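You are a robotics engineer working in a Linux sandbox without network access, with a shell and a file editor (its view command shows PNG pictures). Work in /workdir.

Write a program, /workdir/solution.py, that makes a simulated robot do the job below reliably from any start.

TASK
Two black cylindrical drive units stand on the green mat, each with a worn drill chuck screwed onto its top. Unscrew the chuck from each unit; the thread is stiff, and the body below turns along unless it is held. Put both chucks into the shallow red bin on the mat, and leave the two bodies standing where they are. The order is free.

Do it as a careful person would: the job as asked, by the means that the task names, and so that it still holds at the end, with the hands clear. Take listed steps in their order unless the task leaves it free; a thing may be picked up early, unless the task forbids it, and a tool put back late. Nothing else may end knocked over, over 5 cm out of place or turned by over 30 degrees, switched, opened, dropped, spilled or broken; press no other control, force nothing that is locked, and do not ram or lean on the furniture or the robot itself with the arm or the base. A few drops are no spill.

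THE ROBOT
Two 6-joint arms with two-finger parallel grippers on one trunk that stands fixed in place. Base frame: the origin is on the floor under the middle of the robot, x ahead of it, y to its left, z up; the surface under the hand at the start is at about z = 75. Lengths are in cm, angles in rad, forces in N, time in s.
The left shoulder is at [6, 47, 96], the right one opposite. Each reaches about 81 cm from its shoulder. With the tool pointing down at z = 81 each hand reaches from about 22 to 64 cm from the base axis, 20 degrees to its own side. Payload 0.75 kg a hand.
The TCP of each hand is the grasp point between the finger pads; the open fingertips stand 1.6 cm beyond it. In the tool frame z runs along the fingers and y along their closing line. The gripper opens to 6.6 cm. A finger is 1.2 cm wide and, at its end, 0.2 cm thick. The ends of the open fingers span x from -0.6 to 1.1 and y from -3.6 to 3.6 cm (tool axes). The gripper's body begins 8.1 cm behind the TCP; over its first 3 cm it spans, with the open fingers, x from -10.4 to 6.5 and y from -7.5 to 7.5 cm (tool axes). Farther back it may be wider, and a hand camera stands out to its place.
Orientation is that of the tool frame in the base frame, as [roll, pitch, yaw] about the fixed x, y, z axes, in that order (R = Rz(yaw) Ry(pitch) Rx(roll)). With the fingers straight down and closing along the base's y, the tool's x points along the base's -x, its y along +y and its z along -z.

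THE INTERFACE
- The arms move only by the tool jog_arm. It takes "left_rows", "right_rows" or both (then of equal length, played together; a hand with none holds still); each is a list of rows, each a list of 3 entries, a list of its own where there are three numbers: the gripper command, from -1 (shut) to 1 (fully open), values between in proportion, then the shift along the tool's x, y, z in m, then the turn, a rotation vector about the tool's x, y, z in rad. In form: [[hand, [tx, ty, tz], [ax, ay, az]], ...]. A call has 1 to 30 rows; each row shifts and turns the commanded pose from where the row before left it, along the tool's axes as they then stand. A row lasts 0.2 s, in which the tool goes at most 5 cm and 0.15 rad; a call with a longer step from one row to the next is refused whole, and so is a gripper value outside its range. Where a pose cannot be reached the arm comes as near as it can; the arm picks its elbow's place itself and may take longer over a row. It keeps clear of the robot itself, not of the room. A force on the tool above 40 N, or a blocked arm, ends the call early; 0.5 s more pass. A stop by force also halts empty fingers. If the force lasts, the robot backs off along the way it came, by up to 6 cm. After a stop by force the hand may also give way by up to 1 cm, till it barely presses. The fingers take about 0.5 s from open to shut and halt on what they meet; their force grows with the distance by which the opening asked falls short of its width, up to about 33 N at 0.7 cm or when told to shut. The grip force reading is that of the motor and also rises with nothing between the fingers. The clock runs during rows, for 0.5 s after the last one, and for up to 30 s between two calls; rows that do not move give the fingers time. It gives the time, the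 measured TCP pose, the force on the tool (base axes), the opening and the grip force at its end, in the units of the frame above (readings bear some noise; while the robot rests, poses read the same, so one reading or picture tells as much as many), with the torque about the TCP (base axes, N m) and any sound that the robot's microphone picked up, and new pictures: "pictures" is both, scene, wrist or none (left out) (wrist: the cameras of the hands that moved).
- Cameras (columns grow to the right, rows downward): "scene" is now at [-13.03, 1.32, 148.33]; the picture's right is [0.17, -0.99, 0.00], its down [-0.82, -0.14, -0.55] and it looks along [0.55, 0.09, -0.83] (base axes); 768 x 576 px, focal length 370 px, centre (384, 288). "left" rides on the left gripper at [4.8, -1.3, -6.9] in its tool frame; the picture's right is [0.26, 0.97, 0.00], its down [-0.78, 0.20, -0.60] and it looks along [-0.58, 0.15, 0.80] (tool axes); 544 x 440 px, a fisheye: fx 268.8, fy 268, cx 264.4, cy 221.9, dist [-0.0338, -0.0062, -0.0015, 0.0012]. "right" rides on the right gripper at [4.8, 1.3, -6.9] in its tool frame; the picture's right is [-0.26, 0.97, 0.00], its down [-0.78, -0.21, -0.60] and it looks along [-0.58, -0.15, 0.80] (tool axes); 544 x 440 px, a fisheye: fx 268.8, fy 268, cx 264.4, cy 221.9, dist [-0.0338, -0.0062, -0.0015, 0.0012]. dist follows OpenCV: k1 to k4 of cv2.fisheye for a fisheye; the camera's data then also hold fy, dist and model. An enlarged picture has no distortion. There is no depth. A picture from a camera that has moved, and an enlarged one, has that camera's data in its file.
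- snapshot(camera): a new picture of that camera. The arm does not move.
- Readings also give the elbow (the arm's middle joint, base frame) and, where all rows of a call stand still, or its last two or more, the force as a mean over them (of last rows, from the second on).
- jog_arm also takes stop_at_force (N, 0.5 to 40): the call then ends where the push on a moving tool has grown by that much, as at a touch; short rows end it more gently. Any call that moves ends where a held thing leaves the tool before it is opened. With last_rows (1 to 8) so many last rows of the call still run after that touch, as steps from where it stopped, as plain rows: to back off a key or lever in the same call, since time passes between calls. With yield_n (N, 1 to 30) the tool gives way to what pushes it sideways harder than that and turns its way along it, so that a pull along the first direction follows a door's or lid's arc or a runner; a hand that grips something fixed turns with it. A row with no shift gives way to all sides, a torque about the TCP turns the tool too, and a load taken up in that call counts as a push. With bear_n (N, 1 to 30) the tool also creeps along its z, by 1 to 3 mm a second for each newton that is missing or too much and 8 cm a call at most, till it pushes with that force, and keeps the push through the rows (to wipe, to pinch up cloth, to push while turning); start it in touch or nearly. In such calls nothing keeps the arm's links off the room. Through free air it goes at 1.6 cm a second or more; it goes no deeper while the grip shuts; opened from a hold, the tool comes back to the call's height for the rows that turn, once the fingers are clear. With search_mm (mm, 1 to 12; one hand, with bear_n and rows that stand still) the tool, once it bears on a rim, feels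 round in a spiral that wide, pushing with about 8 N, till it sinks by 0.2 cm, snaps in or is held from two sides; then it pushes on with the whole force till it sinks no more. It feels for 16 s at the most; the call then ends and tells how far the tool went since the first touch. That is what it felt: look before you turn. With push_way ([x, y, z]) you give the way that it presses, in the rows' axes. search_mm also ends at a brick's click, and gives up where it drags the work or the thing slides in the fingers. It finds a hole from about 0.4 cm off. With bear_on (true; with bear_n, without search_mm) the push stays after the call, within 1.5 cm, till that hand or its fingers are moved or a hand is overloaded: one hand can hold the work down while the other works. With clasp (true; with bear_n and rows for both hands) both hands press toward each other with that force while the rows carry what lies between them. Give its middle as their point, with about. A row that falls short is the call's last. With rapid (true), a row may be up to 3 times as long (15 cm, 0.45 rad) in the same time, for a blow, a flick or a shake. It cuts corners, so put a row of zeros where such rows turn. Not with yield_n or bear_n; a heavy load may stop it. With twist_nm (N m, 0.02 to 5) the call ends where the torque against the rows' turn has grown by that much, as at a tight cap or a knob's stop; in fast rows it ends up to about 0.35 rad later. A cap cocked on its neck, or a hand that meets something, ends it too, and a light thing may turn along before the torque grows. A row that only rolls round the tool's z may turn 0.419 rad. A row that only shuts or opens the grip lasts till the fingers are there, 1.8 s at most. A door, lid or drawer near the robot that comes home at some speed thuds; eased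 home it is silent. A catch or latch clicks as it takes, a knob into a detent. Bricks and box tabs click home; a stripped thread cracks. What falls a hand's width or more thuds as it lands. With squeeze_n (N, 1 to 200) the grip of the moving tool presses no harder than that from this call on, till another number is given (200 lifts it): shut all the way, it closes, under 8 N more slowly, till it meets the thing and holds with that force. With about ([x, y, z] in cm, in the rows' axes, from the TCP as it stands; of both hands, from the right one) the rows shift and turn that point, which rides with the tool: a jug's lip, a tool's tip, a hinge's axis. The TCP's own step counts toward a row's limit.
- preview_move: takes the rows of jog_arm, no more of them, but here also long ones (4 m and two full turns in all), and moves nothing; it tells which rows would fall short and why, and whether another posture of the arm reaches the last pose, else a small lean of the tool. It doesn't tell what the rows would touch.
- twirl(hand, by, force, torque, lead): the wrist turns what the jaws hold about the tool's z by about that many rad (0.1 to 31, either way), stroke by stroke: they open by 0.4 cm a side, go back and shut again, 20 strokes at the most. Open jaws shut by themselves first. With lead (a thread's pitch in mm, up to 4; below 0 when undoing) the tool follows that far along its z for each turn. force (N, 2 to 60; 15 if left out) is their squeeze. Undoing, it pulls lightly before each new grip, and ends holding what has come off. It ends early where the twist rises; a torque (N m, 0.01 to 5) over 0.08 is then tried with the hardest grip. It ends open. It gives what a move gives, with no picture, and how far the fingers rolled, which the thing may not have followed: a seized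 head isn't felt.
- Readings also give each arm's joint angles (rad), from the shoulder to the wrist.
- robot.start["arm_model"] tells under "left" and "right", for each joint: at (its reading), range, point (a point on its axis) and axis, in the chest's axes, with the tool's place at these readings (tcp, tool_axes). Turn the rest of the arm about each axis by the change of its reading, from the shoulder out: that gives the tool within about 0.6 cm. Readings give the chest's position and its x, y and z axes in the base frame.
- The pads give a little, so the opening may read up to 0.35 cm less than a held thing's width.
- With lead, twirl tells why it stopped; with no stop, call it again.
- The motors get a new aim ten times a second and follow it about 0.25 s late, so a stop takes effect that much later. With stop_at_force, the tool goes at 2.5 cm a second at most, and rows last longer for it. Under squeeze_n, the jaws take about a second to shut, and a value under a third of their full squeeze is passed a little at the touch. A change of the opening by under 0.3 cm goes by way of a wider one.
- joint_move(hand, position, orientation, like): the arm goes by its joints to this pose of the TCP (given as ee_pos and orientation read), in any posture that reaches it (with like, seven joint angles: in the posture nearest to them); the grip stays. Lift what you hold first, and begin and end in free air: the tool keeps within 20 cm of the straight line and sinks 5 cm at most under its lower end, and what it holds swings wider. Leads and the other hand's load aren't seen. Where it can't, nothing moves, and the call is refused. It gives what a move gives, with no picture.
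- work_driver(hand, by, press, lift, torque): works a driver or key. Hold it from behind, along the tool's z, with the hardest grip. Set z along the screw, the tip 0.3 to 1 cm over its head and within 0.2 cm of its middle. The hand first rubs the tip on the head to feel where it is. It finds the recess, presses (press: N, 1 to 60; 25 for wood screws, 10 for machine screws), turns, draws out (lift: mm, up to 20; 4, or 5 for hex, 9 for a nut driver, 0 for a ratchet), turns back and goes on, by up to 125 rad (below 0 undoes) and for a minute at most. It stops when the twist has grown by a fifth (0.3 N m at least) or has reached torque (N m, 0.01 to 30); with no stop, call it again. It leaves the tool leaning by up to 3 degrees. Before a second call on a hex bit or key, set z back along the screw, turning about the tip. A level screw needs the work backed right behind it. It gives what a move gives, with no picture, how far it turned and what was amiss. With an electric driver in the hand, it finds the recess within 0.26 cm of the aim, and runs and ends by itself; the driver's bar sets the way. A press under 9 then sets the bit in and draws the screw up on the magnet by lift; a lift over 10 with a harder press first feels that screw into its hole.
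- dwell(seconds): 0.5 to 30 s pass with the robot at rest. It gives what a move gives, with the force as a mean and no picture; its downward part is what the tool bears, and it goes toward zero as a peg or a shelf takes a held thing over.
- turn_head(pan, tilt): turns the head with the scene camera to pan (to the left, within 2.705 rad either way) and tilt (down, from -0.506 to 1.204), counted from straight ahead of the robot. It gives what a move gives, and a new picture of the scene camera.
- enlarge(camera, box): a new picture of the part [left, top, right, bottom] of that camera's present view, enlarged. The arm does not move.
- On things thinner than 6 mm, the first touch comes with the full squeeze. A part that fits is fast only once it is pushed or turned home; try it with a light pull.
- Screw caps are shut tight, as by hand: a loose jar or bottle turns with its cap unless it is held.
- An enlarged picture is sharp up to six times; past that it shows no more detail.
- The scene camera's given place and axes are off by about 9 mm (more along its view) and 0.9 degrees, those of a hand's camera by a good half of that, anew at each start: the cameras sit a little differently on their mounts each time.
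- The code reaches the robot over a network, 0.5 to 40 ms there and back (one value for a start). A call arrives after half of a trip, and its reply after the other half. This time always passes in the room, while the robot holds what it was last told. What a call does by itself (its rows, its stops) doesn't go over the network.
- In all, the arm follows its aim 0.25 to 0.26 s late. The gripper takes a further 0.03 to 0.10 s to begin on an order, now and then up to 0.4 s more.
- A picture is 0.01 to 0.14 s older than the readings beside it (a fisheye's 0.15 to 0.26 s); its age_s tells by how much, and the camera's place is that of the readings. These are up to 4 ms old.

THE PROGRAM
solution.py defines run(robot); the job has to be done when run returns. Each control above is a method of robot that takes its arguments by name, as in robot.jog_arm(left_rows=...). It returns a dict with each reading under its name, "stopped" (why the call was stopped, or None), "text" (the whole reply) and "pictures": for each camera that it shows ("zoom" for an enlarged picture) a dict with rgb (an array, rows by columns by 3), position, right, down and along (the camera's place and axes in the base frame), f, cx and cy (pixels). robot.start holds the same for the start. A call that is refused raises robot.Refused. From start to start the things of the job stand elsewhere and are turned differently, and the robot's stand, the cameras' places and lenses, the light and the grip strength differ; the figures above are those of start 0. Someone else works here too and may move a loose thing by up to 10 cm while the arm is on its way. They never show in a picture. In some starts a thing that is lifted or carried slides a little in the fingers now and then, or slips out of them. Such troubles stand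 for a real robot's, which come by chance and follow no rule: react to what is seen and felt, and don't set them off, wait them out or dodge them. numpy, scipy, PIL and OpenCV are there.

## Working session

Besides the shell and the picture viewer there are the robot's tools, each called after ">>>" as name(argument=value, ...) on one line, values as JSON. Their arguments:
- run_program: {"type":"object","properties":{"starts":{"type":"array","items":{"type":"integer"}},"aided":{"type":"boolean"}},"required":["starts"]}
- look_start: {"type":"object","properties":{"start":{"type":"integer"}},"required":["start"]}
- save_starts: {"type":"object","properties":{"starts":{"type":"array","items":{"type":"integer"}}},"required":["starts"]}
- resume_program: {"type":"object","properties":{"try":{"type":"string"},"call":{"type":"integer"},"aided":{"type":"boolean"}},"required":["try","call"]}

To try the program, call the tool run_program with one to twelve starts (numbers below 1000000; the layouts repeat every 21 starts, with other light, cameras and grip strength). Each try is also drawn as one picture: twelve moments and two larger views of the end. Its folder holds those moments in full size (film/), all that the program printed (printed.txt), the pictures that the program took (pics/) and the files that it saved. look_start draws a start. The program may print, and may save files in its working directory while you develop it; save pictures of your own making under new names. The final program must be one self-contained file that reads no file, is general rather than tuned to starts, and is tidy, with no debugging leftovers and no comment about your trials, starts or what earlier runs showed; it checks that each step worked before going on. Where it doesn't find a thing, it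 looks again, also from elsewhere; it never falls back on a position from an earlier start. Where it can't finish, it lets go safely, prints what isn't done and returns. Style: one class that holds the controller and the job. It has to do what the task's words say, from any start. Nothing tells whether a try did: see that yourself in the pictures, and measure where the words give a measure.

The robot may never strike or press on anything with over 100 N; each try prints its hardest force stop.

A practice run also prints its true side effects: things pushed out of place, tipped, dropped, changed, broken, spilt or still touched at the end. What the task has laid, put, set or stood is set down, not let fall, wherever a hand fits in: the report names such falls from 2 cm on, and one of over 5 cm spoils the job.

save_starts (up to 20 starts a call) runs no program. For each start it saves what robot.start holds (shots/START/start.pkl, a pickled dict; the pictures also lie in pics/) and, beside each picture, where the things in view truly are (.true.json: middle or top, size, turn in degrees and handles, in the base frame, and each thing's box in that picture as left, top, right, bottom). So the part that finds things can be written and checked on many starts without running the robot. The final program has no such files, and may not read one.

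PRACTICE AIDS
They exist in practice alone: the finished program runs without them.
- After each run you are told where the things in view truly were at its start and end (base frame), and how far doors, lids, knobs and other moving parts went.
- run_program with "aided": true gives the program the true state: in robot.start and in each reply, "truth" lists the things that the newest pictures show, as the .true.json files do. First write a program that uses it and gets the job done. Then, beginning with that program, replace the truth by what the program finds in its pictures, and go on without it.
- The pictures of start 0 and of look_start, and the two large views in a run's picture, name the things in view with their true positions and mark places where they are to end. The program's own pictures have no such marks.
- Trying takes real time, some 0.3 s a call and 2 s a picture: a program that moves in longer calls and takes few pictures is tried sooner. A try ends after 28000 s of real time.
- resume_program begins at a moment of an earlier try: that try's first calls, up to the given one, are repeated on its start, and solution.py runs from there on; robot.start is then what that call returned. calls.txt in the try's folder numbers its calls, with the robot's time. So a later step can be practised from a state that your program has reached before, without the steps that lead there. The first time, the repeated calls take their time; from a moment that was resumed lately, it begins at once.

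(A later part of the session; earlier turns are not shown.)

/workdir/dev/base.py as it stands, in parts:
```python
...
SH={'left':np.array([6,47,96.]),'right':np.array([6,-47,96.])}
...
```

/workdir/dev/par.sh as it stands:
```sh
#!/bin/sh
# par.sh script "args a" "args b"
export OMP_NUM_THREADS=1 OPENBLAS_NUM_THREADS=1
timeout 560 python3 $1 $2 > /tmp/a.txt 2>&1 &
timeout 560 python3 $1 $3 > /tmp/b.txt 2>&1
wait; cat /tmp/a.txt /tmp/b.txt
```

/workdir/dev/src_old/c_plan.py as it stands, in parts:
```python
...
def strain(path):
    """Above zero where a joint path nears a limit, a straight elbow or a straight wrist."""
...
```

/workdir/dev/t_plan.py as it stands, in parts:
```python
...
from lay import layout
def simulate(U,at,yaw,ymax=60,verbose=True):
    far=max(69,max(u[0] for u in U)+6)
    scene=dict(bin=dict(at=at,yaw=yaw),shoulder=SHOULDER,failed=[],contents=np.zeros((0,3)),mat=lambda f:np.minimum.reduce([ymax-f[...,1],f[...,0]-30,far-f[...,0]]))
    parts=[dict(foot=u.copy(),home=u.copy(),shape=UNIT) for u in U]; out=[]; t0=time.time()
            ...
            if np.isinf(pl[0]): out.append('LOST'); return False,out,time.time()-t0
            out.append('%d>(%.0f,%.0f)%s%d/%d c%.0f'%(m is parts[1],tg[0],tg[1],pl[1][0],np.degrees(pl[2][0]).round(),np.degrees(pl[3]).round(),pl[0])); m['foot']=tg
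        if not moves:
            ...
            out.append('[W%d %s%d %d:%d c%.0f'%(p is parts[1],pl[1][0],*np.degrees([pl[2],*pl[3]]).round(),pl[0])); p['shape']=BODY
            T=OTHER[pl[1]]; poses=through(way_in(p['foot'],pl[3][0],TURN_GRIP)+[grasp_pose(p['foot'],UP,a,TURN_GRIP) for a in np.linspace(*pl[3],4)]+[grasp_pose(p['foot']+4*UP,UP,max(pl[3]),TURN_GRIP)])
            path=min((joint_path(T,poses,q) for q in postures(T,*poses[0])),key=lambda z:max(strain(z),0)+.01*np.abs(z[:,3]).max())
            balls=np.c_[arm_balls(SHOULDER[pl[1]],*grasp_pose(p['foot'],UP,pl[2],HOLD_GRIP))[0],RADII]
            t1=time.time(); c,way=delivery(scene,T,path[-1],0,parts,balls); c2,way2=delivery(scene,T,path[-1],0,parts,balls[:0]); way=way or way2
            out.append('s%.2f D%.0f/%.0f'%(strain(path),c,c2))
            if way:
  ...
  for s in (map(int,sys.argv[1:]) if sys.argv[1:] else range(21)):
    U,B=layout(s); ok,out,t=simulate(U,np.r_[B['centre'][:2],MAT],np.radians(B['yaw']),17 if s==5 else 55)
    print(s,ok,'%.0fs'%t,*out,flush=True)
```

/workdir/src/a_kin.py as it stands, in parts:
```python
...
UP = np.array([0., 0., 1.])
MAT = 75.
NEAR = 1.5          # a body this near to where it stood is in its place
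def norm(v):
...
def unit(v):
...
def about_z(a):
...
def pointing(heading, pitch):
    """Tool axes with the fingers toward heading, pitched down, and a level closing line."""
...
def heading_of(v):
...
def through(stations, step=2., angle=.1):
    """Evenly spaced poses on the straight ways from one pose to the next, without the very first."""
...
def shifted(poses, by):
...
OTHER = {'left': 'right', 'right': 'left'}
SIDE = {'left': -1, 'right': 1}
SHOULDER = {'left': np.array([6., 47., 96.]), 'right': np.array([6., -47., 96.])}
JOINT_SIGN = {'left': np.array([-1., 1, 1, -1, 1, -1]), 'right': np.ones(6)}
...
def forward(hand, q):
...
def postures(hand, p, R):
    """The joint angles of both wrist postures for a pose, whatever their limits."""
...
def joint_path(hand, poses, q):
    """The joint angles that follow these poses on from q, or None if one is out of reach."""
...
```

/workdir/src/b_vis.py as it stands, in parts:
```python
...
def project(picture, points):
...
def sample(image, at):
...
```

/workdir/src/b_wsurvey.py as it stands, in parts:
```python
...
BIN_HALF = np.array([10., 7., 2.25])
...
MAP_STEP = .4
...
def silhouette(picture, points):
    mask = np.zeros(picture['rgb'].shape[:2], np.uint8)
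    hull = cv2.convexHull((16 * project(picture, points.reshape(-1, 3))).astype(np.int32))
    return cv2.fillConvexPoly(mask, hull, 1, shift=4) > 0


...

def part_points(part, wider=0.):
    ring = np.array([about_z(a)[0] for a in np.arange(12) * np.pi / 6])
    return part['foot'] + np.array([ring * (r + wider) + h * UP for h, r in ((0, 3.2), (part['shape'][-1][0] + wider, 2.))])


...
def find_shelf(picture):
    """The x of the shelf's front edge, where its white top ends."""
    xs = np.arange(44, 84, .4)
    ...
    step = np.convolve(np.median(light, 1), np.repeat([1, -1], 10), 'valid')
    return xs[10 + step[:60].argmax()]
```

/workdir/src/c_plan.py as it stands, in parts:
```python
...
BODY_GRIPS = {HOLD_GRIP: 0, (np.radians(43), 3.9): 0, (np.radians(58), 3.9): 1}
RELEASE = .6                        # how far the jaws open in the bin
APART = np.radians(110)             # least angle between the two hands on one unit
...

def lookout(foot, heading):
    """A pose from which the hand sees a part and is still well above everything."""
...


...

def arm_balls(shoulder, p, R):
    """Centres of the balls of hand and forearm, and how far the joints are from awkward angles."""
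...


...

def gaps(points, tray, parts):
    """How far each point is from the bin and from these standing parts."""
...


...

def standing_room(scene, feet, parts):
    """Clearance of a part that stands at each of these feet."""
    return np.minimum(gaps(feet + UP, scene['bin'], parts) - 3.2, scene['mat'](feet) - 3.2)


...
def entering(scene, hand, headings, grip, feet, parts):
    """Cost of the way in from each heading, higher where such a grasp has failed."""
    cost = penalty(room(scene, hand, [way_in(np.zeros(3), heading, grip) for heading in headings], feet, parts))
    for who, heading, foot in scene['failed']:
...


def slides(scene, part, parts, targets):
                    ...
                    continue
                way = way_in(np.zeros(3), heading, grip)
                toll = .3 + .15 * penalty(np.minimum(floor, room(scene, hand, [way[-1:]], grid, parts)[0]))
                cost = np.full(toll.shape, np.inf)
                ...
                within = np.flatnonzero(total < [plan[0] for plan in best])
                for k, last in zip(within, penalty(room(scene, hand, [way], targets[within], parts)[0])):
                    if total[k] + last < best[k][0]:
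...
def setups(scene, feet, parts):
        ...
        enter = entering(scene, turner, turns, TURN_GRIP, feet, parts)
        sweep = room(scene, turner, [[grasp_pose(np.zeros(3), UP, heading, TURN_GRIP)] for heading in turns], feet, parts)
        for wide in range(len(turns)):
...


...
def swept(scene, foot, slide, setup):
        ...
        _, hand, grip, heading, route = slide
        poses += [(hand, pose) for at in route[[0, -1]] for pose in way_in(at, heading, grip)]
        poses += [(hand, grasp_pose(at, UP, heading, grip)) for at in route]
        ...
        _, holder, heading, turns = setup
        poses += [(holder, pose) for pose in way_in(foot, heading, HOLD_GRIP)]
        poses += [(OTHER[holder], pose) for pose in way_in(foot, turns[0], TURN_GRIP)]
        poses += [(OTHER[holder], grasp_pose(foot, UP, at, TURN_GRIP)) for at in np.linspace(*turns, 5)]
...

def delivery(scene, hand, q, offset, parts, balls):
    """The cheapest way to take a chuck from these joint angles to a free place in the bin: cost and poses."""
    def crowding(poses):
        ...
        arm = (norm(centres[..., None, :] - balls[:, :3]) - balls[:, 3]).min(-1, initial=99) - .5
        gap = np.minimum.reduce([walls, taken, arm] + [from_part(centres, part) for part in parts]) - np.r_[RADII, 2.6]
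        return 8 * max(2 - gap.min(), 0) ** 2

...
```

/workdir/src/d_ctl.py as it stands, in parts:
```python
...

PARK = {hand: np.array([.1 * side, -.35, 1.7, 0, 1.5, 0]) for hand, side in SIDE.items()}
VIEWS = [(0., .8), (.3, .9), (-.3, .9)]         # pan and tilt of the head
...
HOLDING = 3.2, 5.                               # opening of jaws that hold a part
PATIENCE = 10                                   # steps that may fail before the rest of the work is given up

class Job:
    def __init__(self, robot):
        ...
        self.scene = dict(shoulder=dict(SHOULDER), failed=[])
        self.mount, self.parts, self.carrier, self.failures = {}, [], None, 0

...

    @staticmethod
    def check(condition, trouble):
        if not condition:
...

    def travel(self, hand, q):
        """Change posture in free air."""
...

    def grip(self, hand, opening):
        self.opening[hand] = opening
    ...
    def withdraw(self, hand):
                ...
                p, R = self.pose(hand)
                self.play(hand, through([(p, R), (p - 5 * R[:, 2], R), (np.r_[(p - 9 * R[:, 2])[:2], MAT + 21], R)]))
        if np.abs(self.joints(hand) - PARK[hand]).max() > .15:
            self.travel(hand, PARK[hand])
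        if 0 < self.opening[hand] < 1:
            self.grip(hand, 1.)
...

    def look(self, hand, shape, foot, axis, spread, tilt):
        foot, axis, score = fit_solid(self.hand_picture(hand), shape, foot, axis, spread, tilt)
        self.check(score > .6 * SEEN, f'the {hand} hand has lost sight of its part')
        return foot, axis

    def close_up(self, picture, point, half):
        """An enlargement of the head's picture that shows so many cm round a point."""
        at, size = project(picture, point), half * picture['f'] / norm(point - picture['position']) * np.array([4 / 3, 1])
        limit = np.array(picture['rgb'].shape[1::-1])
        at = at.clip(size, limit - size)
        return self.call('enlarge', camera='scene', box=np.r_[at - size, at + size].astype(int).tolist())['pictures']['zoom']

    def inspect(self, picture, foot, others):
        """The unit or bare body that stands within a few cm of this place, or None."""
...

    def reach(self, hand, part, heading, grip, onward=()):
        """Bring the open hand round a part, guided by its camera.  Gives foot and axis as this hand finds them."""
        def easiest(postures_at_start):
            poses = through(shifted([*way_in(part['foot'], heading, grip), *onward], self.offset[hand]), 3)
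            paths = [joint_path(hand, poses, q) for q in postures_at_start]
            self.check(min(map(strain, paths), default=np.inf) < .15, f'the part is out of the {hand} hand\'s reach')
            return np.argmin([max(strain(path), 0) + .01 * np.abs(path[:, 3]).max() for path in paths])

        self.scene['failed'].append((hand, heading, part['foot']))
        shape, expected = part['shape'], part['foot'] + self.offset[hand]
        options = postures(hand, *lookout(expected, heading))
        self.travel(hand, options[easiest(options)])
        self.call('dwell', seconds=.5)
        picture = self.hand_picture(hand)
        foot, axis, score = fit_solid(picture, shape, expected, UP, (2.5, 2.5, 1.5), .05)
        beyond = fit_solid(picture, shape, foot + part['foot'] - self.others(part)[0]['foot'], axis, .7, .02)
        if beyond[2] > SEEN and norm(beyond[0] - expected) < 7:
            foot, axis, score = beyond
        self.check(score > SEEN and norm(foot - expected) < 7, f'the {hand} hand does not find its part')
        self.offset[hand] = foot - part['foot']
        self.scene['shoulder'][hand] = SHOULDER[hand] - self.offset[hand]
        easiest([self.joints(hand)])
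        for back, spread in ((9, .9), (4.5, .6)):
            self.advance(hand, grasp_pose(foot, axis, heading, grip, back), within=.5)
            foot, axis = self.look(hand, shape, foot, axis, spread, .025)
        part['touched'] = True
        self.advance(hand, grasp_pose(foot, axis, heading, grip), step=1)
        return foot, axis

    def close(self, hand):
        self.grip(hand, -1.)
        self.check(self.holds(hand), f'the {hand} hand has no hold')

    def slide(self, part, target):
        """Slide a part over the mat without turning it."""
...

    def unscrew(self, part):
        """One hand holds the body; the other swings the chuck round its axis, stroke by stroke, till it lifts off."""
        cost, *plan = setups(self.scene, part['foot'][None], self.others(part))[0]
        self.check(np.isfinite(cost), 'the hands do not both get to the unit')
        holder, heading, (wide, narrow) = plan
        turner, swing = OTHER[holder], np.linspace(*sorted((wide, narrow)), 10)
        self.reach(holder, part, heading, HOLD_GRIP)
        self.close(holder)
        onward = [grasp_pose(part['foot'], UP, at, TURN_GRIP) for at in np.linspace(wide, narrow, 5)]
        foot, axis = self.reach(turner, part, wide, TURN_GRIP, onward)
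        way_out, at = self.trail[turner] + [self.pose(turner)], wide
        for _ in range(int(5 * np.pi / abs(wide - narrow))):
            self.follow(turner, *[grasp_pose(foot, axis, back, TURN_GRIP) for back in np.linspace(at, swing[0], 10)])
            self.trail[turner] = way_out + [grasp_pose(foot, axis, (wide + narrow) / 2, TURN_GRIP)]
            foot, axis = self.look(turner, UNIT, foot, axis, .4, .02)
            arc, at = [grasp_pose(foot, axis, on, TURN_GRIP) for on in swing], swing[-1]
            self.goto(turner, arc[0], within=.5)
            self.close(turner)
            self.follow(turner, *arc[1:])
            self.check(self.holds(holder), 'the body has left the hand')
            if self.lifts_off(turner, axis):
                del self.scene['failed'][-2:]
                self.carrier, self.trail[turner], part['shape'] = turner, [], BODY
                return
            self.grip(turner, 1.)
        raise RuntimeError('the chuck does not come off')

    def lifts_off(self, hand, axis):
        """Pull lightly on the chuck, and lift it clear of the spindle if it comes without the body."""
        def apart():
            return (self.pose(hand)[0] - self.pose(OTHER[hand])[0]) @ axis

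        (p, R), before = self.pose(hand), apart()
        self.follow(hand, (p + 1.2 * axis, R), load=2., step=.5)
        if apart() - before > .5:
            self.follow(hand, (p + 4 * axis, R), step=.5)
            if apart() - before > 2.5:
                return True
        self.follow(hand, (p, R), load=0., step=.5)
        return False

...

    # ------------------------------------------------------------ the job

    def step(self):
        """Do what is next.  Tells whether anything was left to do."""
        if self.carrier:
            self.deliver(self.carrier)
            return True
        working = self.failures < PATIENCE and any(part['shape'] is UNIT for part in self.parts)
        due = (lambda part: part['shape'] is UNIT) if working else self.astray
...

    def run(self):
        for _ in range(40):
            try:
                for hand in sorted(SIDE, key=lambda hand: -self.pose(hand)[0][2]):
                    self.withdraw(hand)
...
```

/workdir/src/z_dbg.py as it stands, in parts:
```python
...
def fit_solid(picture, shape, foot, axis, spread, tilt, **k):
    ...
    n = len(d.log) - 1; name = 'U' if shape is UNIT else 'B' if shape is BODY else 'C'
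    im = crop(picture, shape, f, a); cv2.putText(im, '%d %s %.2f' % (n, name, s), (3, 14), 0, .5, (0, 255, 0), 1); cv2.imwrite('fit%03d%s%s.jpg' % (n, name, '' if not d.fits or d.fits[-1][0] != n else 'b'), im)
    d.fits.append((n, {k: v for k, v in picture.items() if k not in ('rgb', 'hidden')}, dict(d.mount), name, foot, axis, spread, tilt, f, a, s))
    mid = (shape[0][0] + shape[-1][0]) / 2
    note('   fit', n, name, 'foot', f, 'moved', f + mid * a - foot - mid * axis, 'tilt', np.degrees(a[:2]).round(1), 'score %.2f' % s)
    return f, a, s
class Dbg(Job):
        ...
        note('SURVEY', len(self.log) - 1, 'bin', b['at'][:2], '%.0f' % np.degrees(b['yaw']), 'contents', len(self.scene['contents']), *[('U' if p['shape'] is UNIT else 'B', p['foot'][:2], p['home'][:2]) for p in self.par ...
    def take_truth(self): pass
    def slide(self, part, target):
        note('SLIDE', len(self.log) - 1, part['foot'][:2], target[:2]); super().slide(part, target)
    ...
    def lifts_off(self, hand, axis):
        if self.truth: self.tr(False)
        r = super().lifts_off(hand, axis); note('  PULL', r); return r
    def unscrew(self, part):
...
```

View /workdir/pics/g.png

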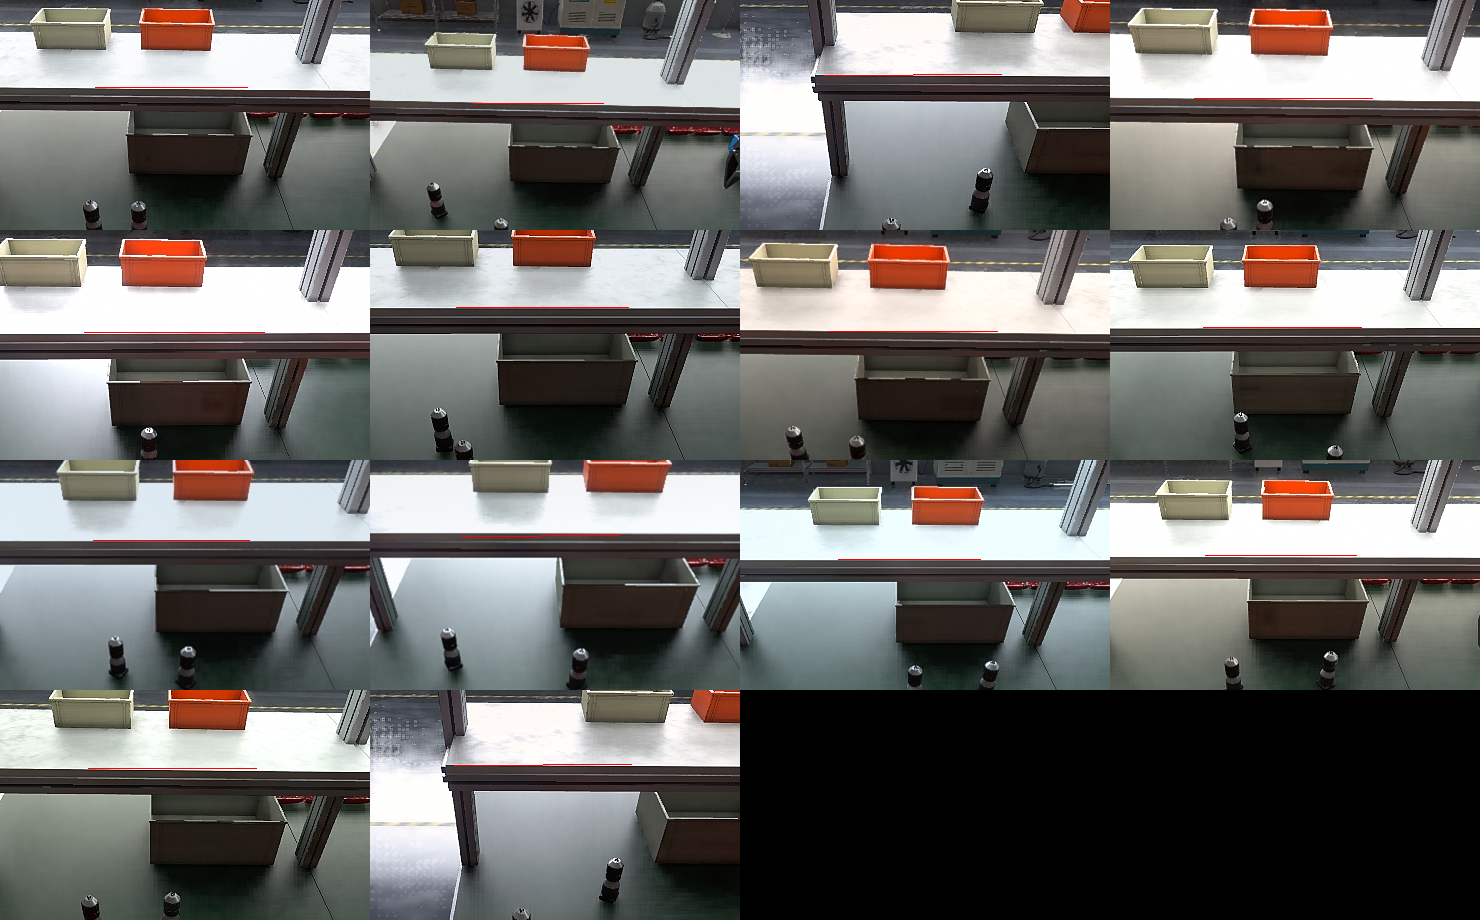

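```bash
cd /workdir; python3 - <<'EOF'
def sub(s,a,b):
    assert a in s, a
    return s.replace(a,b)
s=open('src/b_vis.py').read()
s=sub(s,'''    mask = np.zeros(picture['rgb'].shape[:2], np.uint8)
    corners''','''    """The pixels of a hand camera that show its own fingers or lie outside its round view."""
    height, length = picture['rgb'].shape[:2]
    mask = cv2.circle(np.ones((height, length), np.uint8), (length // 2, height // 2), 248, 0, -1)
    corners''')
s=s.rstrip()+'''


def fit_part(picture, part, foot, axis, spread, tilt, **options):
    """Like fit_solid.  A loose chuck's foot is on the mat under its middle, and it has an axis of its own."""
    if part['shape'] is not CHUCK:
        return fit_solid(picture, part['shape'], foot, axis, spread, tilt, **options)
    middle, height = (CHUCK[0][0] + CHUCK[-1][0]) / 2, 2.9 if part['along'][2] > .7 else 2.1
    at, along, score = fit_solid(picture, CHUCK, foot + height * UP - middle * part['along'], part['along'], spread, .15, **options)
    return at + middle * along - height * UP, UP, score
'''
open('src/b_vis.py','w').write(s)

s=open('src/b_wsurvey.py').read()
s=sub(s,"f=70.","f=100.")
s=sub(s,'''    """The x of the shelf's front edge, where its white top ends."""''','''    """An x that is safely short of the shelf's front edge, where its white top ends."""''')
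s=sub(s,"return xs[10 + step[:60].argmax()]","return xs[10 + step[:60].argmax()] - 2.5")
s=sub(s,'''def part_points(part, wider=0.):
    ring = np.array([about_z(a)[0] for a in np.arange(12) * np.pi / 6])
    return part['foot'] + np.array([ring * (r + wider) + h * UP for h, r in ((0, 3.2), (part['shape'][-1][0] + wider, 2.))])
''','''def covered(picture, tray, parts, wider):
    """The pixels that show the bin or these parts."""
    mask = silhouette(picture, bin_corners(tray, wider))
    ring = np.array([about_z(a)[0] for a in np.arange(12) * np.pi / 6])
    for part in parts:
        rings = [ring * (r + wider) + h * UP for h, r in ((0, 3.), (part['shape'][-1][0] + wider, 1.8))]
        mask |= silhouette(picture, part['foot'] + np.array(rings))
    return mask
''')
s=s.rstrip()+'''


def odd_spots(picture, known, mat):
    """The places on the mat that differ most from their surroundings, as a fallen chuck would."""
    at = project(picture, MAP + 2.5 * UP)
    light = (60 * np.log(sample(picture['rgb'], at).mean(2) / 15 + 1)).astype(np.uint8)
    free = (sample(known.astype(np.uint8), at) == 0) & (mat(MAP) > 1)
    odd = cv2.GaussianBlur(cv2.absdiff(light, cv2.medianBlur(light, 31)) * free.astype(np.float32), (0, 0), 3)
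    peaks = (odd == cv2.dilate(odd, np.ones((15, 15)))) & (odd > 6)
    return MAP[peaks][np.argsort(-odd[peaks])]
'''
open('src/b_wsurvey.py','w').write(s)

s=open('src/c_plan.py').read()
i,j=s.index('def lookout'),s.index('def arm_balls')
s=s[:i]+'''def overhead(scene, p):
    """The point above p, or as near as the shelf allows, where a hand is well above everything."""
    return np.minimum(p * [1, 1, 0] + (MAT + 21) * UP, [scene['shelf'] - 8, np.inf, np.inf])


def way_in(scene, foot, heading, grip):
    """Poses that lead from a high lookout to the grasp, sinking before they go on.  foot may be many."""
    high = overhead(scene, foot - 14 * about_z(heading)[:, 0])
    near = [grasp_pose(foot, UP, heading, grip, back) for back in (9, 4.5, 0)]
    return [(high + (near[0][0] - high) * [s ** 1.5, s ** 1.5, s], pointing(heading, (1 - s) * np.radians(55) + s * grip[0]))
            for s in (0, .35, .7)] + near


'''+s[j:]
i,j=s.index('def gaps'),s.index('def standing_room')
s=s[:i]+'''def from_shelf(scene, points):
    return np.hypot((scene['shelf'] - points[..., 0]).clip(0), (SHELF[0] - points[..., 2]).clip(0))


def gaps(scene, points, parts):
    """How far each point is from the bin, the shelf and these standing parts."""
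    d = np.abs((points - scene['bin']['at'] - BIN_HALF * UP) @ about_z(scene['bin']['yaw'])) - BIN_HALF
    return np.minimum.reduce([norm(d.clip(0)), from_shelf(scene, points)] + [from_part(points, part) for part in parts])


def room(scene, hand, poses, parts):
    """The least clearance of the arm in these poses, whose positions may each be many."""
    p, R = (np.array(column) for column in zip(*poses))
    centres, slack = arm_balls(scene['shoulder'][hand], np.moveaxis(p, 0, -2), R)
    return np.minimum((gaps(scene, centres, parts) - RADII).min(-1), slack).min(-1)


'''+s[j:]
s=sub(s,"gaps(feet + UP, scene['bin'], parts)","gaps(scene, feet + UP, parts)")
s=sub(s,"    cost = penalty(room(scene, hand, [way_in(np.zeros(3), heading, grip) for heading in headings], feet, parts))",
        "    cost = penalty(np.array([room(scene, hand, way_in(scene, feet, heading, grip), parts) for heading in headings]))")
s=sub(s,'''                way = way_in(np.zeros(3), heading, grip)
                toll = .3 + .15 * penalty(np.minimum(floor, room(scene, hand, [way[-1:]], grid, parts)[0]))''',
'''                toll = .3 + .15 * penalty(np.minimum(floor, room(scene, hand, [grasp_pose(grid, UP, heading, grip)], parts)))''')
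s=sub(s,"penalty(room(scene, hand, [way], targets[within], parts)[0])","penalty(room(scene, hand, way_in(scene, targets[within], heading, grip), parts))")
s=sub(s,"        sweep = room(scene, turner, [[grasp_pose(np.zeros(3), UP, heading, TURN_GRIP)] for heading in turns], feet, parts)",
        "        sweep = np.array([room(scene, turner, [grasp_pose(feet, UP, heading, TURN_GRIP)], parts) for heading in turns])")
s=sub(s,"way_in(at, heading, grip)","way_in(scene, at, heading, grip)")
s=sub(s,"way_in(foot, heading, HOLD_GRIP)","way_in(scene, foot, heading, HOLD_GRIP)")
s=sub(s,"way_in(foot, turns[0], TURN_GRIP)","way_in(scene, foot, turns[0], TURN_GRIP)")
s=sub(s,"        gap = np.minimum.reduce([walls, taken, arm] + [from_part(centres, part) for part in parts]) - np.r_[RADII, 2.6]\n        return 8 * max(2 - gap.min(), 0) ** 2",
"        gap = np.minimum.reduce([walls, taken, arm, from_shelf(scene, centres)] + [from_part(centres, part) for part in parts])\n        return 8 * max(2 - (gap - np.r_[RADII, 2.6]).min(), 0) ** 2")
s=sub(s,'''def delivery(''','''def pickup(scene, chuck, parts):
    """The cheapest way to take up a loose chuck: cost, hand, heading and grip."""
    skews = np.radians(np.arange(0, 360, 10))
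    headings = (heading_of(chuck['along']) + skews + np.pi) % (2 * np.pi) - np.pi
    askew = 0 if chuck['along'][2] > .7 else np.where(np.abs(np.sin(skews)) < .55, 80 * np.sin(skews) ** 2, np.inf)
    plans = []
    for nudge in (0, 1.5, 3):
        tray = dict(scene['bin'], at=scene['bin']['at'] + nudge * unit(scene['bin']['at'] - chuck['foot']))
        for hand in SIDE:
            far = max(norm((tray['at'] - SHOULDER[hand])[:2]) - 62, 0) ** 2
            for grip in LOOSE_GRIPS:
                cost = entering(dict(scene, bin=tray), hand, headings, grip, chuck['foot'], parts) + askew + far + 15 * nudge
                plans.append((cost.min(), hand, headings[cost.argmin()], grip))
    return min(plans)


def delivery(''')
s=sub(s,"RELEASE =","LOOSE_GRIPS = [(np.radians(pitch), 2.4) for pitch in (40, 55, 70, 85)]\nRELEASE =")
open('src/c_plan.py','w').write(s)

s=open('src/d_ctl.py').read()
s=sub(s,"[.1 * side, -.35, 1.7, 0, 1.5, 0]","[.1 * side, -.7, 2.05, 0, 1.5, 0]")
i,j=s.index('    def travel'),s.index('    def grip')
s=s[:i]+'''    def pose_wrist(self, hand, wrist):
        """Park the arm, drawn in and out of the head's view, with these angles of the wrist's joints."""
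        q = np.r_[PARK[hand][:3], wrist]
        p, R = forward(hand, q)
        for _ in range(3):
            reply = self.call('joint_move', hand=hand, position=p.tolist(), like=np.insert(q * JOINT_SIGN[hand], 2, 0).tolist(),
                              orientation=Rotation.from_matrix(R).as_euler('xyz').tolist())
            self.command[hand] = self.pose(hand) if reply['stopped'] else (p, R)
            if not reply['stopped']:
                return
        raise RuntimeError(f'the {hand} arm is stopped on its way')

    def swing_arm(self, hand, q):
        """Take the arm between its parking place and the air over the mat."""
        for _ in range(3):
            if self.glide(hand, np.linspace(self.joints(hand), q, 22)[1:]):
                return
        raise RuntimeError(f'the {hand} arm is stopped on its way')

'''+s[j:]
s=sub(s,'''(np.r_[(p - 9 * R[:, 2])[:2], MAT + 21], R)]))
        if np.abs(self.joints(hand) - PARK[hand]).max() > .15:
            self.travel(hand, PARK[hand])
''','''(overhead(self.scene, p - 9 * R[:, 2]), R)]))
        if np.abs(self.joints(hand) - PARK[hand])[:3].max() > .15:
            self.swing_arm(hand, np.r_[PARK[hand][:3], self.joints(hand)[3:]])
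        if np.abs(self.joints(hand) - PARK[hand]).max() > .15:
            self.pose_wrist(hand, PARK[hand][3:])
''')
s=sub(s,'''    def look(self, hand, shape, foot, axis, spread, tilt):
        foot, axis, score = fit_solid(self.hand_picture(hand), shape, foot, axis, spread, tilt)
        self.check(score > .6 * SEEN''','''    def look(self, hand, part, foot, axis, spread):
        foot, axis, score = fit_part(self.hand_picture(hand), part, foot, axis, spread, .025)
        self.check(score > .55 * SEEN''')
i,j=s.index('    def inspect'),s.index('    @staticmethod\n    def astray')
s=s[:i]+'''    def inspect(self, foot, others):
        """The unit or bare body that stands within a few cm of this place, or None."""
        near = self.close_up(foot + 6 * UP, 13)
        near['hidden'] = covered(near, self.scene['bin'], [], 0) & redness(near)
        fits = [(*fit_solid(near, shape, foot, UP, (1.5, 1.5, .01), .001), shape) for shape in (UNIT, BODY)]
        at, _, score, shape = max(fits, key=lambda found: found[2])
        if score > 1.2 * SEEN and all(norm(at - other['foot']) > 3.5 for other in others):
            return dict(foot=at, shape=shape)

    def search(self, picture, shape, others):
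        """A unit or body anywhere on the mat, other than these, or None."""
        tried = list(others)
        for shape in (shape, shape, BODY, UNIT):
            picture = dict(picture, hidden=covered(picture, self.scene['bin'], tried, 0))
            foot = max((fit_solid(picture, shape, np.array([54., y, MAT]), UP, (11, 10, .01), .001, tries=8000)
                        for y in (-28, 0, 28)), key=lambda found: found[2])[0]
            part = self.inspect(foot, others)
            if part:
                return part
            tried.append(dict(foot=foot, shape=shape))

    def search_chuck(self, picture):
        """A chuck that lies or stands on the mat, or None."""
        for foot in odd_spots(picture, covered(picture, self.scene['bin'], self.parts, .3), self.scene['mat'])[:4]:
            near = self.close_up(foot, 11)
            near['hidden'] = covered(near, self.scene['bin'], self.parts, 0)
            guesses = [dict(shape=CHUCK, along=along) for along in (UP, *(about_z(a)[0] for a in np.arange(16) * np.pi / 8))]
            fits = [(*fit_part(near, guess, foot, UP, (1.2, 1.2, .01), 0, tries=1500, seeds=16), guess) for guess in guesses]
            at, _, score, chuck = max(fits, key=lambda found: found[2])
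            if score > SEEN:
                return dict(chuck, foot=at)

    def survey(self):
        """Find the bin, what lies in it, both parts and a chuck that has gone astray."""
        for pan, tilt in VIEWS:
            self.view = self.call('turn_head', pan=pan, tilt=tilt)['pictures']['scene']
            picture = self.close_up(np.array([50, 0, MAT]), 42)
            self.scene['bin'] = tray = find_bin(picture)
            if tray is None:
                continue
            found = [None, None]
            for i, part in enumerate(self.parts):
                found[i] = self.inspect(part['foot'], list(filter(None, found)))
            for i in range(2):
                found[i] = found[i] or self.search(picture, self.parts[i]['shape'] if self.parts else UNIT, list(filter(None, found)))
            if all(found):
                break
        else:
            raise RuntimeError('the bin and the two units are not all to be seen')
        if not self.parts:
            self.parts = [dict(part, home=part['foot'], touched=False) for part in found]
            self.scene['shelf'] = find_shelf(self.view)
            self.scene['mat'] = open_mat(picture, covered(picture, tray, found, 2), np.array([part['foot'] for part in found]))
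        for part, now in zip(self.parts, found):
            if not part['touched'] and not self.astray(part) and norm(now['foot'] - part['foot']) > NEAR:
                part['home'] = now['foot']          # someone else has put it there
            part.update(now, touched=False)
        self.scene['contents'] = bin_contents(picture, tray)
        self.loose = self.search_chuck(picture) if self.missing() > .15 else None

    def missing(self):
        """How many of the chucks that are off are neither in the hand nor to be seen in the bin."""
        off = sum(part['shape'] is BODY for part in self.parts)
        return off - bool(self.carrier) - len(self.scene['contents']) * MAP_STEP ** 2 / CHUCK_AREA

'''+s[j:]
s=sub(s,'''    def close_up(self, picture, point, half):
        """An enlargement of the head's picture that shows so many cm round a point."""
        at, size = project(picture, point), half * picture['f'] / norm(point - picture['position']) * np.array([4 / 3, 1])
        limit = np.array(picture['rgb'].shape[1::-1])
''','''    def close_up(self, point, half):
        """An enlargement of the head's view that shows so many cm round a point."""
        at, size = project(self.view, point), half * self.view['f'] / norm(point - self.view['position']) * np.array([4 / 3, 1])
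        limit = np.array(self.view['rgb'].shape[1::-1])
''')
s=sub(s,"PATIENCE =","CHUCK_AREA = 16.                                # of the bin that one chuck hides\nPATIENCE =")
s=sub(s,"        self.mount, self.parts, self.carrier, self.failures = {}, [], None, 0","        self.mount, self.parts, self.failures = {}, [], 0\n        self.view = self.loose = self.carrier = None")
i,j=s.index('    def reach'),s.index('    def close(')
s=s[:i]+'''    def reach(self, hand, part, heading, grip, onward=()):
        """Bring the open hand round a part, guided by its camera.  Gives foot and axis as this hand finds them."""
        def easiest(options):
            poses = through(shifted([*way, *onward], self.offset[hand]), 3)
            paths = [joint_path(hand, poses, q) for q in options]
            self.check(min(map(strain, paths), default=np.inf) < .15, f'the part is out of the {hand} hand\\'s reach')
            return options[np.argmin([max(strain(path), 0) + .01 * np.abs(path[:, 3]).max() for path in paths])]

        def note(foot):
            self.offset[hand] = foot - part['foot']
            self.scene['shoulder'][hand] = SHOULDER[hand] - self.offset[hand]

        self.scene['failed'].append((hand, heading, part['foot']))
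        way, expected = way_in(self.scene, part['foot'], heading, grip), part['foot'] + self.offset[hand]
        q = easiest(postures(hand, *shifted(way, self.offset[hand])[0]))
        self.pose_wrist(hand, q[3:])
        self.swing_arm(hand, q)
        picture = self.hand_picture(hand)
        foot, axis, score = fit_part(picture, part, expected, UP, (2.5, 2.5, 1.5), .05)
        beyond = fit_part(picture, part, foot + part['foot'] - self.others(part)[0]['foot'], axis, .7, .02)
        if beyond[2] > SEEN and norm(beyond[0] - expected) < 7:     # the first was its neighbour
            foot, axis, score = beyond
        self.check(score > SEEN and norm(foot - expected) < 7, f'the {hand} hand does not find its part')
        note(foot)
        easiest([self.joints(hand)])
        for sinking, back, spread in ((shifted(way[1:3], self.offset[hand]), 9, 1.1), ([], 4.5, .6)):
            self.advance(hand, *sinking, grasp_pose(foot, axis, heading, grip, back), within=.5)
            foot, axis = self.look(hand, part, foot, axis, spread)
        note(foot)
        part['touched'] = True
        self.advance(hand, grasp_pose(foot, axis, heading, grip), step=1)
        return foot, axis

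'''+s[j:]
i,j=s.index('    def unscrew'),s.index('    # ------------------------------------------------------------ the job')
s=s[:i]+'''    def unscrew(self, part):
        """One hand holds the body; the other swings the chuck round its axis, stroke by stroke, till it lifts off."""
        def swing(start, end):
            """Drift is how the turner's idea of the unit's place changes with its heading."""
            self.follow(turner, *[grasp_pose(foot + (at - start) * drift, axis, at, TURN_GRIP) for at in np.linspace(start, end, 10)[1:]])
            return foot + (end - start) * drift

        cost, *plan = setups(self.scene, part['foot'][None], self.others(part))[0]
        self.check(np.isfinite(cost), 'the hands do not both get to the unit')
        holder, heading, (wide, narrow) = plan
        turner, (first, last), drift = OTHER[holder], sorted((wide, narrow)), np.zeros(3)
        self.reach(holder, part, heading, HOLD_GRIP)
        self.close(holder)
        onward = [grasp_pose(part['foot'], UP, at, TURN_GRIP) for at in np.linspace(wide, narrow, 5)]
        foot, axis = self.look(turner, part, *self.reach(turner, part, wide, TURN_GRIP, onward), .4)
        self.trail[turner] += [self.pose(turner), grasp_pose(foot, axis, (3 * wide + narrow) / 4, TURN_GRIP)]
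        before = foot + TURN_GRIP[1] * axis
        foot, axis = self.look(turner, part, swing(wide, narrow), axis, .6)
        drift, at = (foot + TURN_GRIP[1] * axis - before) / (narrow - wide), narrow
        for stroke in range(int(5 * np.pi / (last - first))):
            if stroke % 3 == 2:
                self.grip(holder, .75)          # lets the unit settle on the mat again
                self.close(holder)
            if at != first:
                foot, axis = self.look(turner, part, swing(at, first), axis, .4)
            self.goto(turner, grasp_pose(foot, axis, first, TURN_GRIP), within=.5)
            self.close(turner)
            foot, at = swing(first, last), last
            self.check(self.holds(holder), 'the body has left the hand')
            if self.lifts_off(turner, axis):
                del self.scene['failed'][-2:]
                self.carrier, part['shape'] = turner, BODY
                return
            self.grip(turner, 1.)
        raise RuntimeError('the chuck does not come off')

    def lifts_off(self, hand, axis):
        """Pull lightly on the chuck, and lift it clear of the spindle if it comes without the body."""
        def apart():
            return (self.pose(hand)[0] - self.pose(OTHER[hand])[0]) @ axis

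        (p, R), before = self.pose(hand), apart()
        for height, least in ((1.4, .2), (2.4, 1.), (3.3, 2.)):
            self.follow(hand, (p + height * axis, R), load=2.4, step=.5)
            if apart() - before < least:
                self.follow(hand, (p, R), load=0., step=.5)
                return False
        return True

    def fetch(self, chuck):
        """Take up a chuck from the mat."""
        cost, hand, heading, grip = pickup(self.scene, chuck, self.parts)
        self.check(np.isfinite(cost), 'a fallen chuck is out of reach')
        self.reach(hand, chuck, heading, grip)
        self.close(hand)
        self.scene['failed'].pop()
        self.carrier, (p, R) = hand, self.pose(hand)
        self.follow(hand, (p + 5 * UP, R), load=2.4, step=1)

    def deliver(self, hand):
        """Take the chuck to a free place in the bin, set it down there and let go."""
        other, (p, R) = OTHER[hand], self.pose(hand)
        self.trail[hand] = [(overhead(self.scene, p), R), (np.r_[p[:2], MAT + 15.5], R)] if p[2] < MAT + 21 else []
        balls = np.c_[arm_balls(SHOULDER[other], *self.pose(other))[0] - self.offset[other], RADII]
        way = delivery(self.scene, hand, self.joints(hand), self.offset[hand], self.parts, balls)[1]
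        self.check(way, 'there is no way into the bin')
        p, R = way.pop()
        try:
            self.goto(hand, *way, within=.8)
        finally:
            self.trail[hand] = [(overhead(self.scene, self.pose(hand)[0]), self.pose(hand)[1])]
        self.check(self.holds(hand), 'the chuck has slipped out of the hand')
        p = p + self.find_bin_below(hand)
        self.advance(hand, (np.r_[p[:2], self.pose(hand)[0][2]], R), (p + 2.5 * UP, R), within=.5)
        rests = self.lower(hand, 6.5) and self.pose(hand)[0][2] < p[2] + 1.2
        self.check(rests and self.holds(hand), 'the chuck does not come to rest in the bin')
        self.glide(hand, [self.joints(hand)], 0.)
        self.grip(hand, RELEASE)
        self.carrier = None

    def find_bin_below(self, hand):
        """How far from its expected place the hand sees the bin."""
        picture, p = from_above(self.hand_picture(hand)), self.pose(hand)[0]
        ball = p + 3.2 * unit(np.random.default_rng(0).normal(size=(100, 3)))
        picture['hidden'] |= silhouette(picture, ball[ball[:, 2] < picture['position'][2] - 1])
        expected = dict(self.scene['bin'], at=self.scene['bin']['at'] + self.offset[hand])
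        tray, mismatch = fit_bin(picture, redness(picture), expected, 1)
        shift = tray['at'] - expected['at']
        self.check(mismatch < .35 and norm(shift) < 4.5 and abs(tray['yaw'] - expected['yaw']) < .25, 'the bin is not where it was')
        return shift

'''+s[j:]
s=sub(s,'''        if self.carrier:
            self.deliver(self.carrier)
            return True
''','''        if self.loose and not self.carrier and self.failures < PATIENCE:
            self.fetch(self.loose)
        if self.carrier:
            self.deliver(self.carrier)
            return True
''')
s=sub(s,'''    def run(self):
''','''    def run(self):
        for hand in SIDE:
            self.pose_wrist(hand, PARK[hand][3:])
''')
open('src/d_ctl.py','w').write(s)

s=open('src/z_dbg.py').read()
s=sub(s,"        r = super().lifts_off(hand, axis); note('  PULL', r); return r","""        n = len(self.log); d = lambda r: r[hand + '_ee_pos'][2] - r[OTHER[hand] + '_ee_pos'][2]; d0 = d(self.state)
        r = super().lifts_off(hand, axis); note('  PULL', r, *['%.2f' % (d(l[2]) - d0) for l in self.log[n:] if 'left_ee_pos' in l[2]]); return r""")
s=sub(s,"    def take_truth(self): pass\n","    def fetch(self, c):\n        note('FETCH', len(self.log) - 1, c['foot'], c['along']); super().fetch(c)\n")
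s=sub(s,"cv2.imwrite('fit%03d%s%s.jpg'","s > .15 * (shape is CHUCK) - .5 * (shape is not CHUCK) and cv2.imwrite('fit%03d%s%s.jpg'")
s=sub(s,"    note('   fit', n, name,","    if shape is not CHUCK or s > .15 or 'dist' in picture: note('   fit', n, name,")
open('src/z_dbg.py','w').write(s)

s=open('dev/t_plan.py').read()
s=sub(s,"def simulate(U,at,yaw,ymax=60,verbose=True):","SH={2:67,3:68,4:70,5:66,6:59,7:57,8:66,9:60,10:64,11:70,12:70,13:68,14:66}\ndef simulate(U,at,yaw,ymax=60,shelf=57):")
s=sub(s,"failed=[],","failed=[],shelf=shelf,")
s=sub(s,"way_in(p['foot'],","way_in(scene,p['foot'],")
s=sub(s,"p['foot']+4*UP","p['foot']+3.3*UP")
s=sub(s,"17 if s==5 else 55)","17 if s==5 else 55,SH.get(s,max(57,max(u[0] for u in U)-2))-2.5)")
s=sub(s,"def simulate(",'''def transfer(scene,hand,way):
    worst=9
    for q in postures(hand,*way[0]):
        P=[forward(hand,k) for k in np.linspace(np.r_[PARK[hand][:3],q[3:]],q,20)]; p,R=(np.array(c) for c in zip(*P)); c=arm_balls(SHOULDER[hand],p,R)[0]
        d=np.hypot((scene['shelf']-c[...,0]).clip(0),(np.abs(c[...,2]-111.5)-3).clip(0))-RADII; worst=min(worst,d.min(),(c[...,2]-RADII).min()-88)
    return worst
def simulate(''')
s=sub(s,"; m['foot']=tg","; out.append('T%.1f'%transfer(scene,pl[1],way_in(scene,m['foot'],pl[3],pl[2]))); m['foot']=tg")
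s=sub(s,"            T=OTHER[pl[1]];","            out.append('T%.1f/%.1f'%(transfer(scene,pl[1],way_in(scene,p['foot'],pl[2],HOLD_GRIP)),transfer(scene,OTHER[pl[1]],way_in(scene,p['foot'],pl[3][0],TURN_GRIP))))\n            T=OTHER[pl[1]];")
s=sub(s,"; c2,way2=delivery(scene,T,path[-1],0,parts,balls[:0]); way=way or way2","")
s=sub(s,"'s%.2f D%.0f/%.0f'%(strain(path),c,c2)","'s%.2f D%.0f'%(strain(path),c)")
open('dev/t_plan.py','w').write(s)
EOF
src/mk.sh x3; dev/par.sh dev/t_plan.py "$(seq 0 10)" "$(seq 11 20)"
```

```text
0 True 51s 1>(48,-6)r24/70 c13 T2.8 [W1 r90 -85:-40 c9 T1.5/1.8 s-0.14 D7 p75 r14] 1>(40,-12)r24/70 c12 T6.3 0>(55,-3)l25/-70 c18 T2.9 [W0 r85 -80:-40 c15 T1.6/1.5 s-0.01 D13 p75 r14] 0>(60,5)l43/-60 c24 T3.0 1>(60,-4)r24/70 c15 T6.3
1 True 46s 0>(44,-10)r43/90 c12 T2.1 [W0 r100 -85:-40 c9 T2.8/5.1 s-0.08 D8 p60 r14] 1>(54,2)r43/20 c15 T4.1 [W1 l-90 85:40 c10 T1.3/1.4 s-0.11 D5 p60 r14] 0>(52,-17)r43/90 c12 T5.5 1>(61,-6)r43/20 c15 T6.3
2 True 56s 1>(50,-6)r24/20 c11 T6.3 [W1 r100 -75:-30 c10 T4.4/6.3 s-0.08 D7 p75 r14] 1>(40,-15)r24/10 c13 T6.3 0>(54,2)l25/-90 c19 T3.8 [W0 r85 -90:-45 c10 T5.7/4.4 s-0.12 D7 p60 r14] 0>(55,15)l58/-30 c22 T6.3 1>(56,-6)r24/70 c14 T6.3
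3 True 75s 1>(52,-2)r25/70 c18 T6.3 [W1 r95 -70:-30 c31 T5.2/6.3 s-0.15 D6 p75 r14] 0>(61,2)l25/-60 c25 T6.3 1>(61,18)l58/-30 c33 T6.3 0>(58,0)l25/-60 c17 T6.3 [W0 r70 -75:-50 c20 T6.3/5.7 s-0.03 D7 p60 r14] 1>(61,33)l24/-50 c13 T6.3 0>(56,18)l43/-60 c25 T6.3 0>(46,21)l43/-60 c12 T6.3 1>(56,5)l58/-30 c21 T6.3 0>(56,18)l24/-60 c12 T6.3
4 True 66s [W1 r85 -95:-50 c9 T6.3/6.3 s-0.28 D7 p75 r14] 1>(40,3)l24/10 c12 T6.3 0>(54,3)l43/-70 c16 T3.9 [W0 r80 -95:-50 c9 T6.3/5.7 s-0.14 D12 p75 r14] 0>(66,29)l43/-70 c16 T6.3 1>(49,6)l24/10 c12 T6.3
5 True 31s [W0 l-95 85:40 c9 T4.4/6.3 s-0.18 D5 p75 r14] 1>(42,-2)r25/-10 c24 T4.2 [W1 l-70 105:60 c9 T6.3/6.3 s-0.34 D8 p75 r14] 1>(69,-23)r43/0 c25 T6.3
6 True 30s 1>(46,9)l24/-60 c11 T6.3 [W1 l-95 85:40 c10 T2.5/3.8 s-0.07 D6 p75 r14] [W0 r65 -75:-55 c25 T3.0/2.3 s-0.11 D12 p60 r14] 1>(52,10)l24/-20 c11 T6.3
7 True 29s 0>(42,12)l24/-70 c11 T6.3 [W0 l-100 80:35 c10 T3.3/6.0 s-0.06 D7 p60 r14] 0>(41,17)l24/-70 c11 T6.3 [W1 l-75 75:50 c42 T1.9/2.1 s-0.11 D14 p60 r14]
8 True 59s 1>(55,3)l43/-80 c13 T6.3 [W1 r75 -90:-50 c11 T6.2/2.3 s-0.14 D5 p75 r14] 1>(49,27)l43/-80 c17 T5.1 0>(55,0)l43/-60 c16 T4.6 [W0 r80 -85:-45 c11 T5.0/3.5 s-0.06 D12 p60 r14] 0>(66,20)l43/-60 c16 T6.3 1>(54,12)l24/-80 c13 T6.3
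9 True 47s 1>(55,0)l43/-60 c13 T4.1 [W1 r80 -85:-45 c11 T1.9/1.6 s-0.06 D8 p60 r14] 1>(40,-6)r24/70 c13 T2.7 0>(54,-2)l43/-70 c16 T3.7 [W0 r90 -85:-40 c9 T1.3/1.4 s-0.07 D6 p75 r14] 0>(60,25)l43/-70 c16 T3.3 1>(57,8)l58/-40 c17 T6.3
10 True 21s 1>(54,-8)r43/90 c12 T5.2 [W1 r95 -75:-60 c33 T1.6/5.2 s-0.02 D12 p60 r14] 1>(50,-19)r43/90 c12 T2.0 0>(56,6)l25/-60 c18 T4.4 [W0 l-90 70:55 c61 T1.9/4.1 s0.00 D3 p60 r14] 0>(63,6)l24/-60 c29 T6.3
11 True 39s 1>(42,-12)r24/70 c15 T6.3 [W1 r105 -75:-30 c10 T6.3/6.3 s-0.09 D4 p60 r14] 0>(60,2)l25/-60 c18 T5.7 [W0 r65 -75:-55 c42 T6.3/6.2 s-0.11 D6 p75 r14] 1>(61,-9)r24/70 c14 T6.3 0>(65,11)l43/-50 c22 T6.3
12 True 39s 1>(50,-6)r24/60 c12 T6.3 [W1 r100 -80:-35 c9 T6.3/6.3 s-0.08 D8 p60 r14] 1>(58,-12)r24/60 c12 T6.3 0>(48,-4)l25/-70 c32 T4.0 [W0 r70 -100:-55 c11 T6.3/6.3 s-0.11 D12 p75 r14] 0>(67,22)l58/-40 c23 T6.3
13 True 74s 0>(52,-3)r43/80 c11 T5.6 [W0 l-85 90:45 c9 T6.3/6.3 s-0.23 D4 p60 r14] 0>(40,15)l24/-70 c15 T6.3 1>(52,-4)r43/90 c15 T2.4 [W1 l-80 95:50 c9 T6.3/5.3 s-0.21 D7 p60 r14] 1>(59,-28)r43/90 c15 T6.3 0>(57,-6)r24/80 c20 T6.3
14 True 37s 0>(55,2)l43/-70 c12 T4.7 [W0 l-85 80:40 c11 T3.6/4.9 s-0.08 D4 p60 r14] 0>(59,9)l43/-70 c12 T6.3 1>(55,-3)r43/80 c14 T3.1 [W1 r90 -75:-35 c21 T2.3/6.2 s-0.05 D7 p60 r14] 1>(62,-20)r43/80 c14 T5.1
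15 True 34s 0>(44,10)l24/10 c11 T6.3 [W0 l-95 80:35 c9 T2.0/4.1 s-0.05 D3 p60 r14] [W1 r90 -75:-60 c38 T1.5/1.3 s-0.03 D20 p45 r14] 0>(51,11)l24/10 c11 T6.3
16 True 28s 1>(44,-10)r24/-10 c14 T5.1 [W1 r105 -75:-30 c9 T4.3/6.3 s-0.08 D8 p60 r14] 1>(64,-16)r24/-10 c14 T6.3 0>(56,3)l25/-80 c20 T2.5 [W0 r75 -85:-50 c40 T2.3/1.9 s-0.12 D12 p75 r14] 0>(59,5)l58/-40 c31 T6.3
17 True 22s [W1 r75 -80:-50 c17 T2.2/1.9 s-0.07 D5 p75 r14] 0>(46,4)l43/10 c17 T5.5 [W0 r80 -95:-50 c9 T5.6/2.2 s-0.30 D10 p75 r14] 0>(61,28)l43/10 c17 T6.3
18 True 38s 1>(50,-6)r24/90 c15 T2.1 [W1 r90 -80:-35 c11 T1.5/1.3 s-0.08 D7 p75 r14] 1>(55,-24)r43/80 c14 T2.2 0>(56,3)l24/-80 c13 T2.3 [W0 l-80 75:55 c22 T2.0/1.9 s-0.08 D7 p75 r14] 0>(60,9)l24/-80 c13 T2.0
19 True 42s 1>(49,4)r43/20 c13 T6.0 [W1 l-85 90:45 c9 T3.3/1.3 s-0.14 D4 p60 r14] 1>(60,-4)r43/20 c13 T6.3 0>(50,4)l24/-10 c13 T4.8 [W0 l-90 85:40 c9 T1.5/1.4 s-0.10 D8 p75 r14] 0>(62,10)l24/0 c13 T6.3
20 True 56s [W1 r90 -80:-35 c10 T1.1/1.6 s-0.19 D6 p75 r14] 1>(40,0)r24/20 c12 T6.3 0>(54,2)l25/-80 c20 T2.6 [W0 r85 -85:-40 c11 T1.2/1.4 s-0.12 D8 p45 r14] 0>(57,18)l58/-30 c19 T6.0 1>(50,-1)r24/20 c12 T6.3
```

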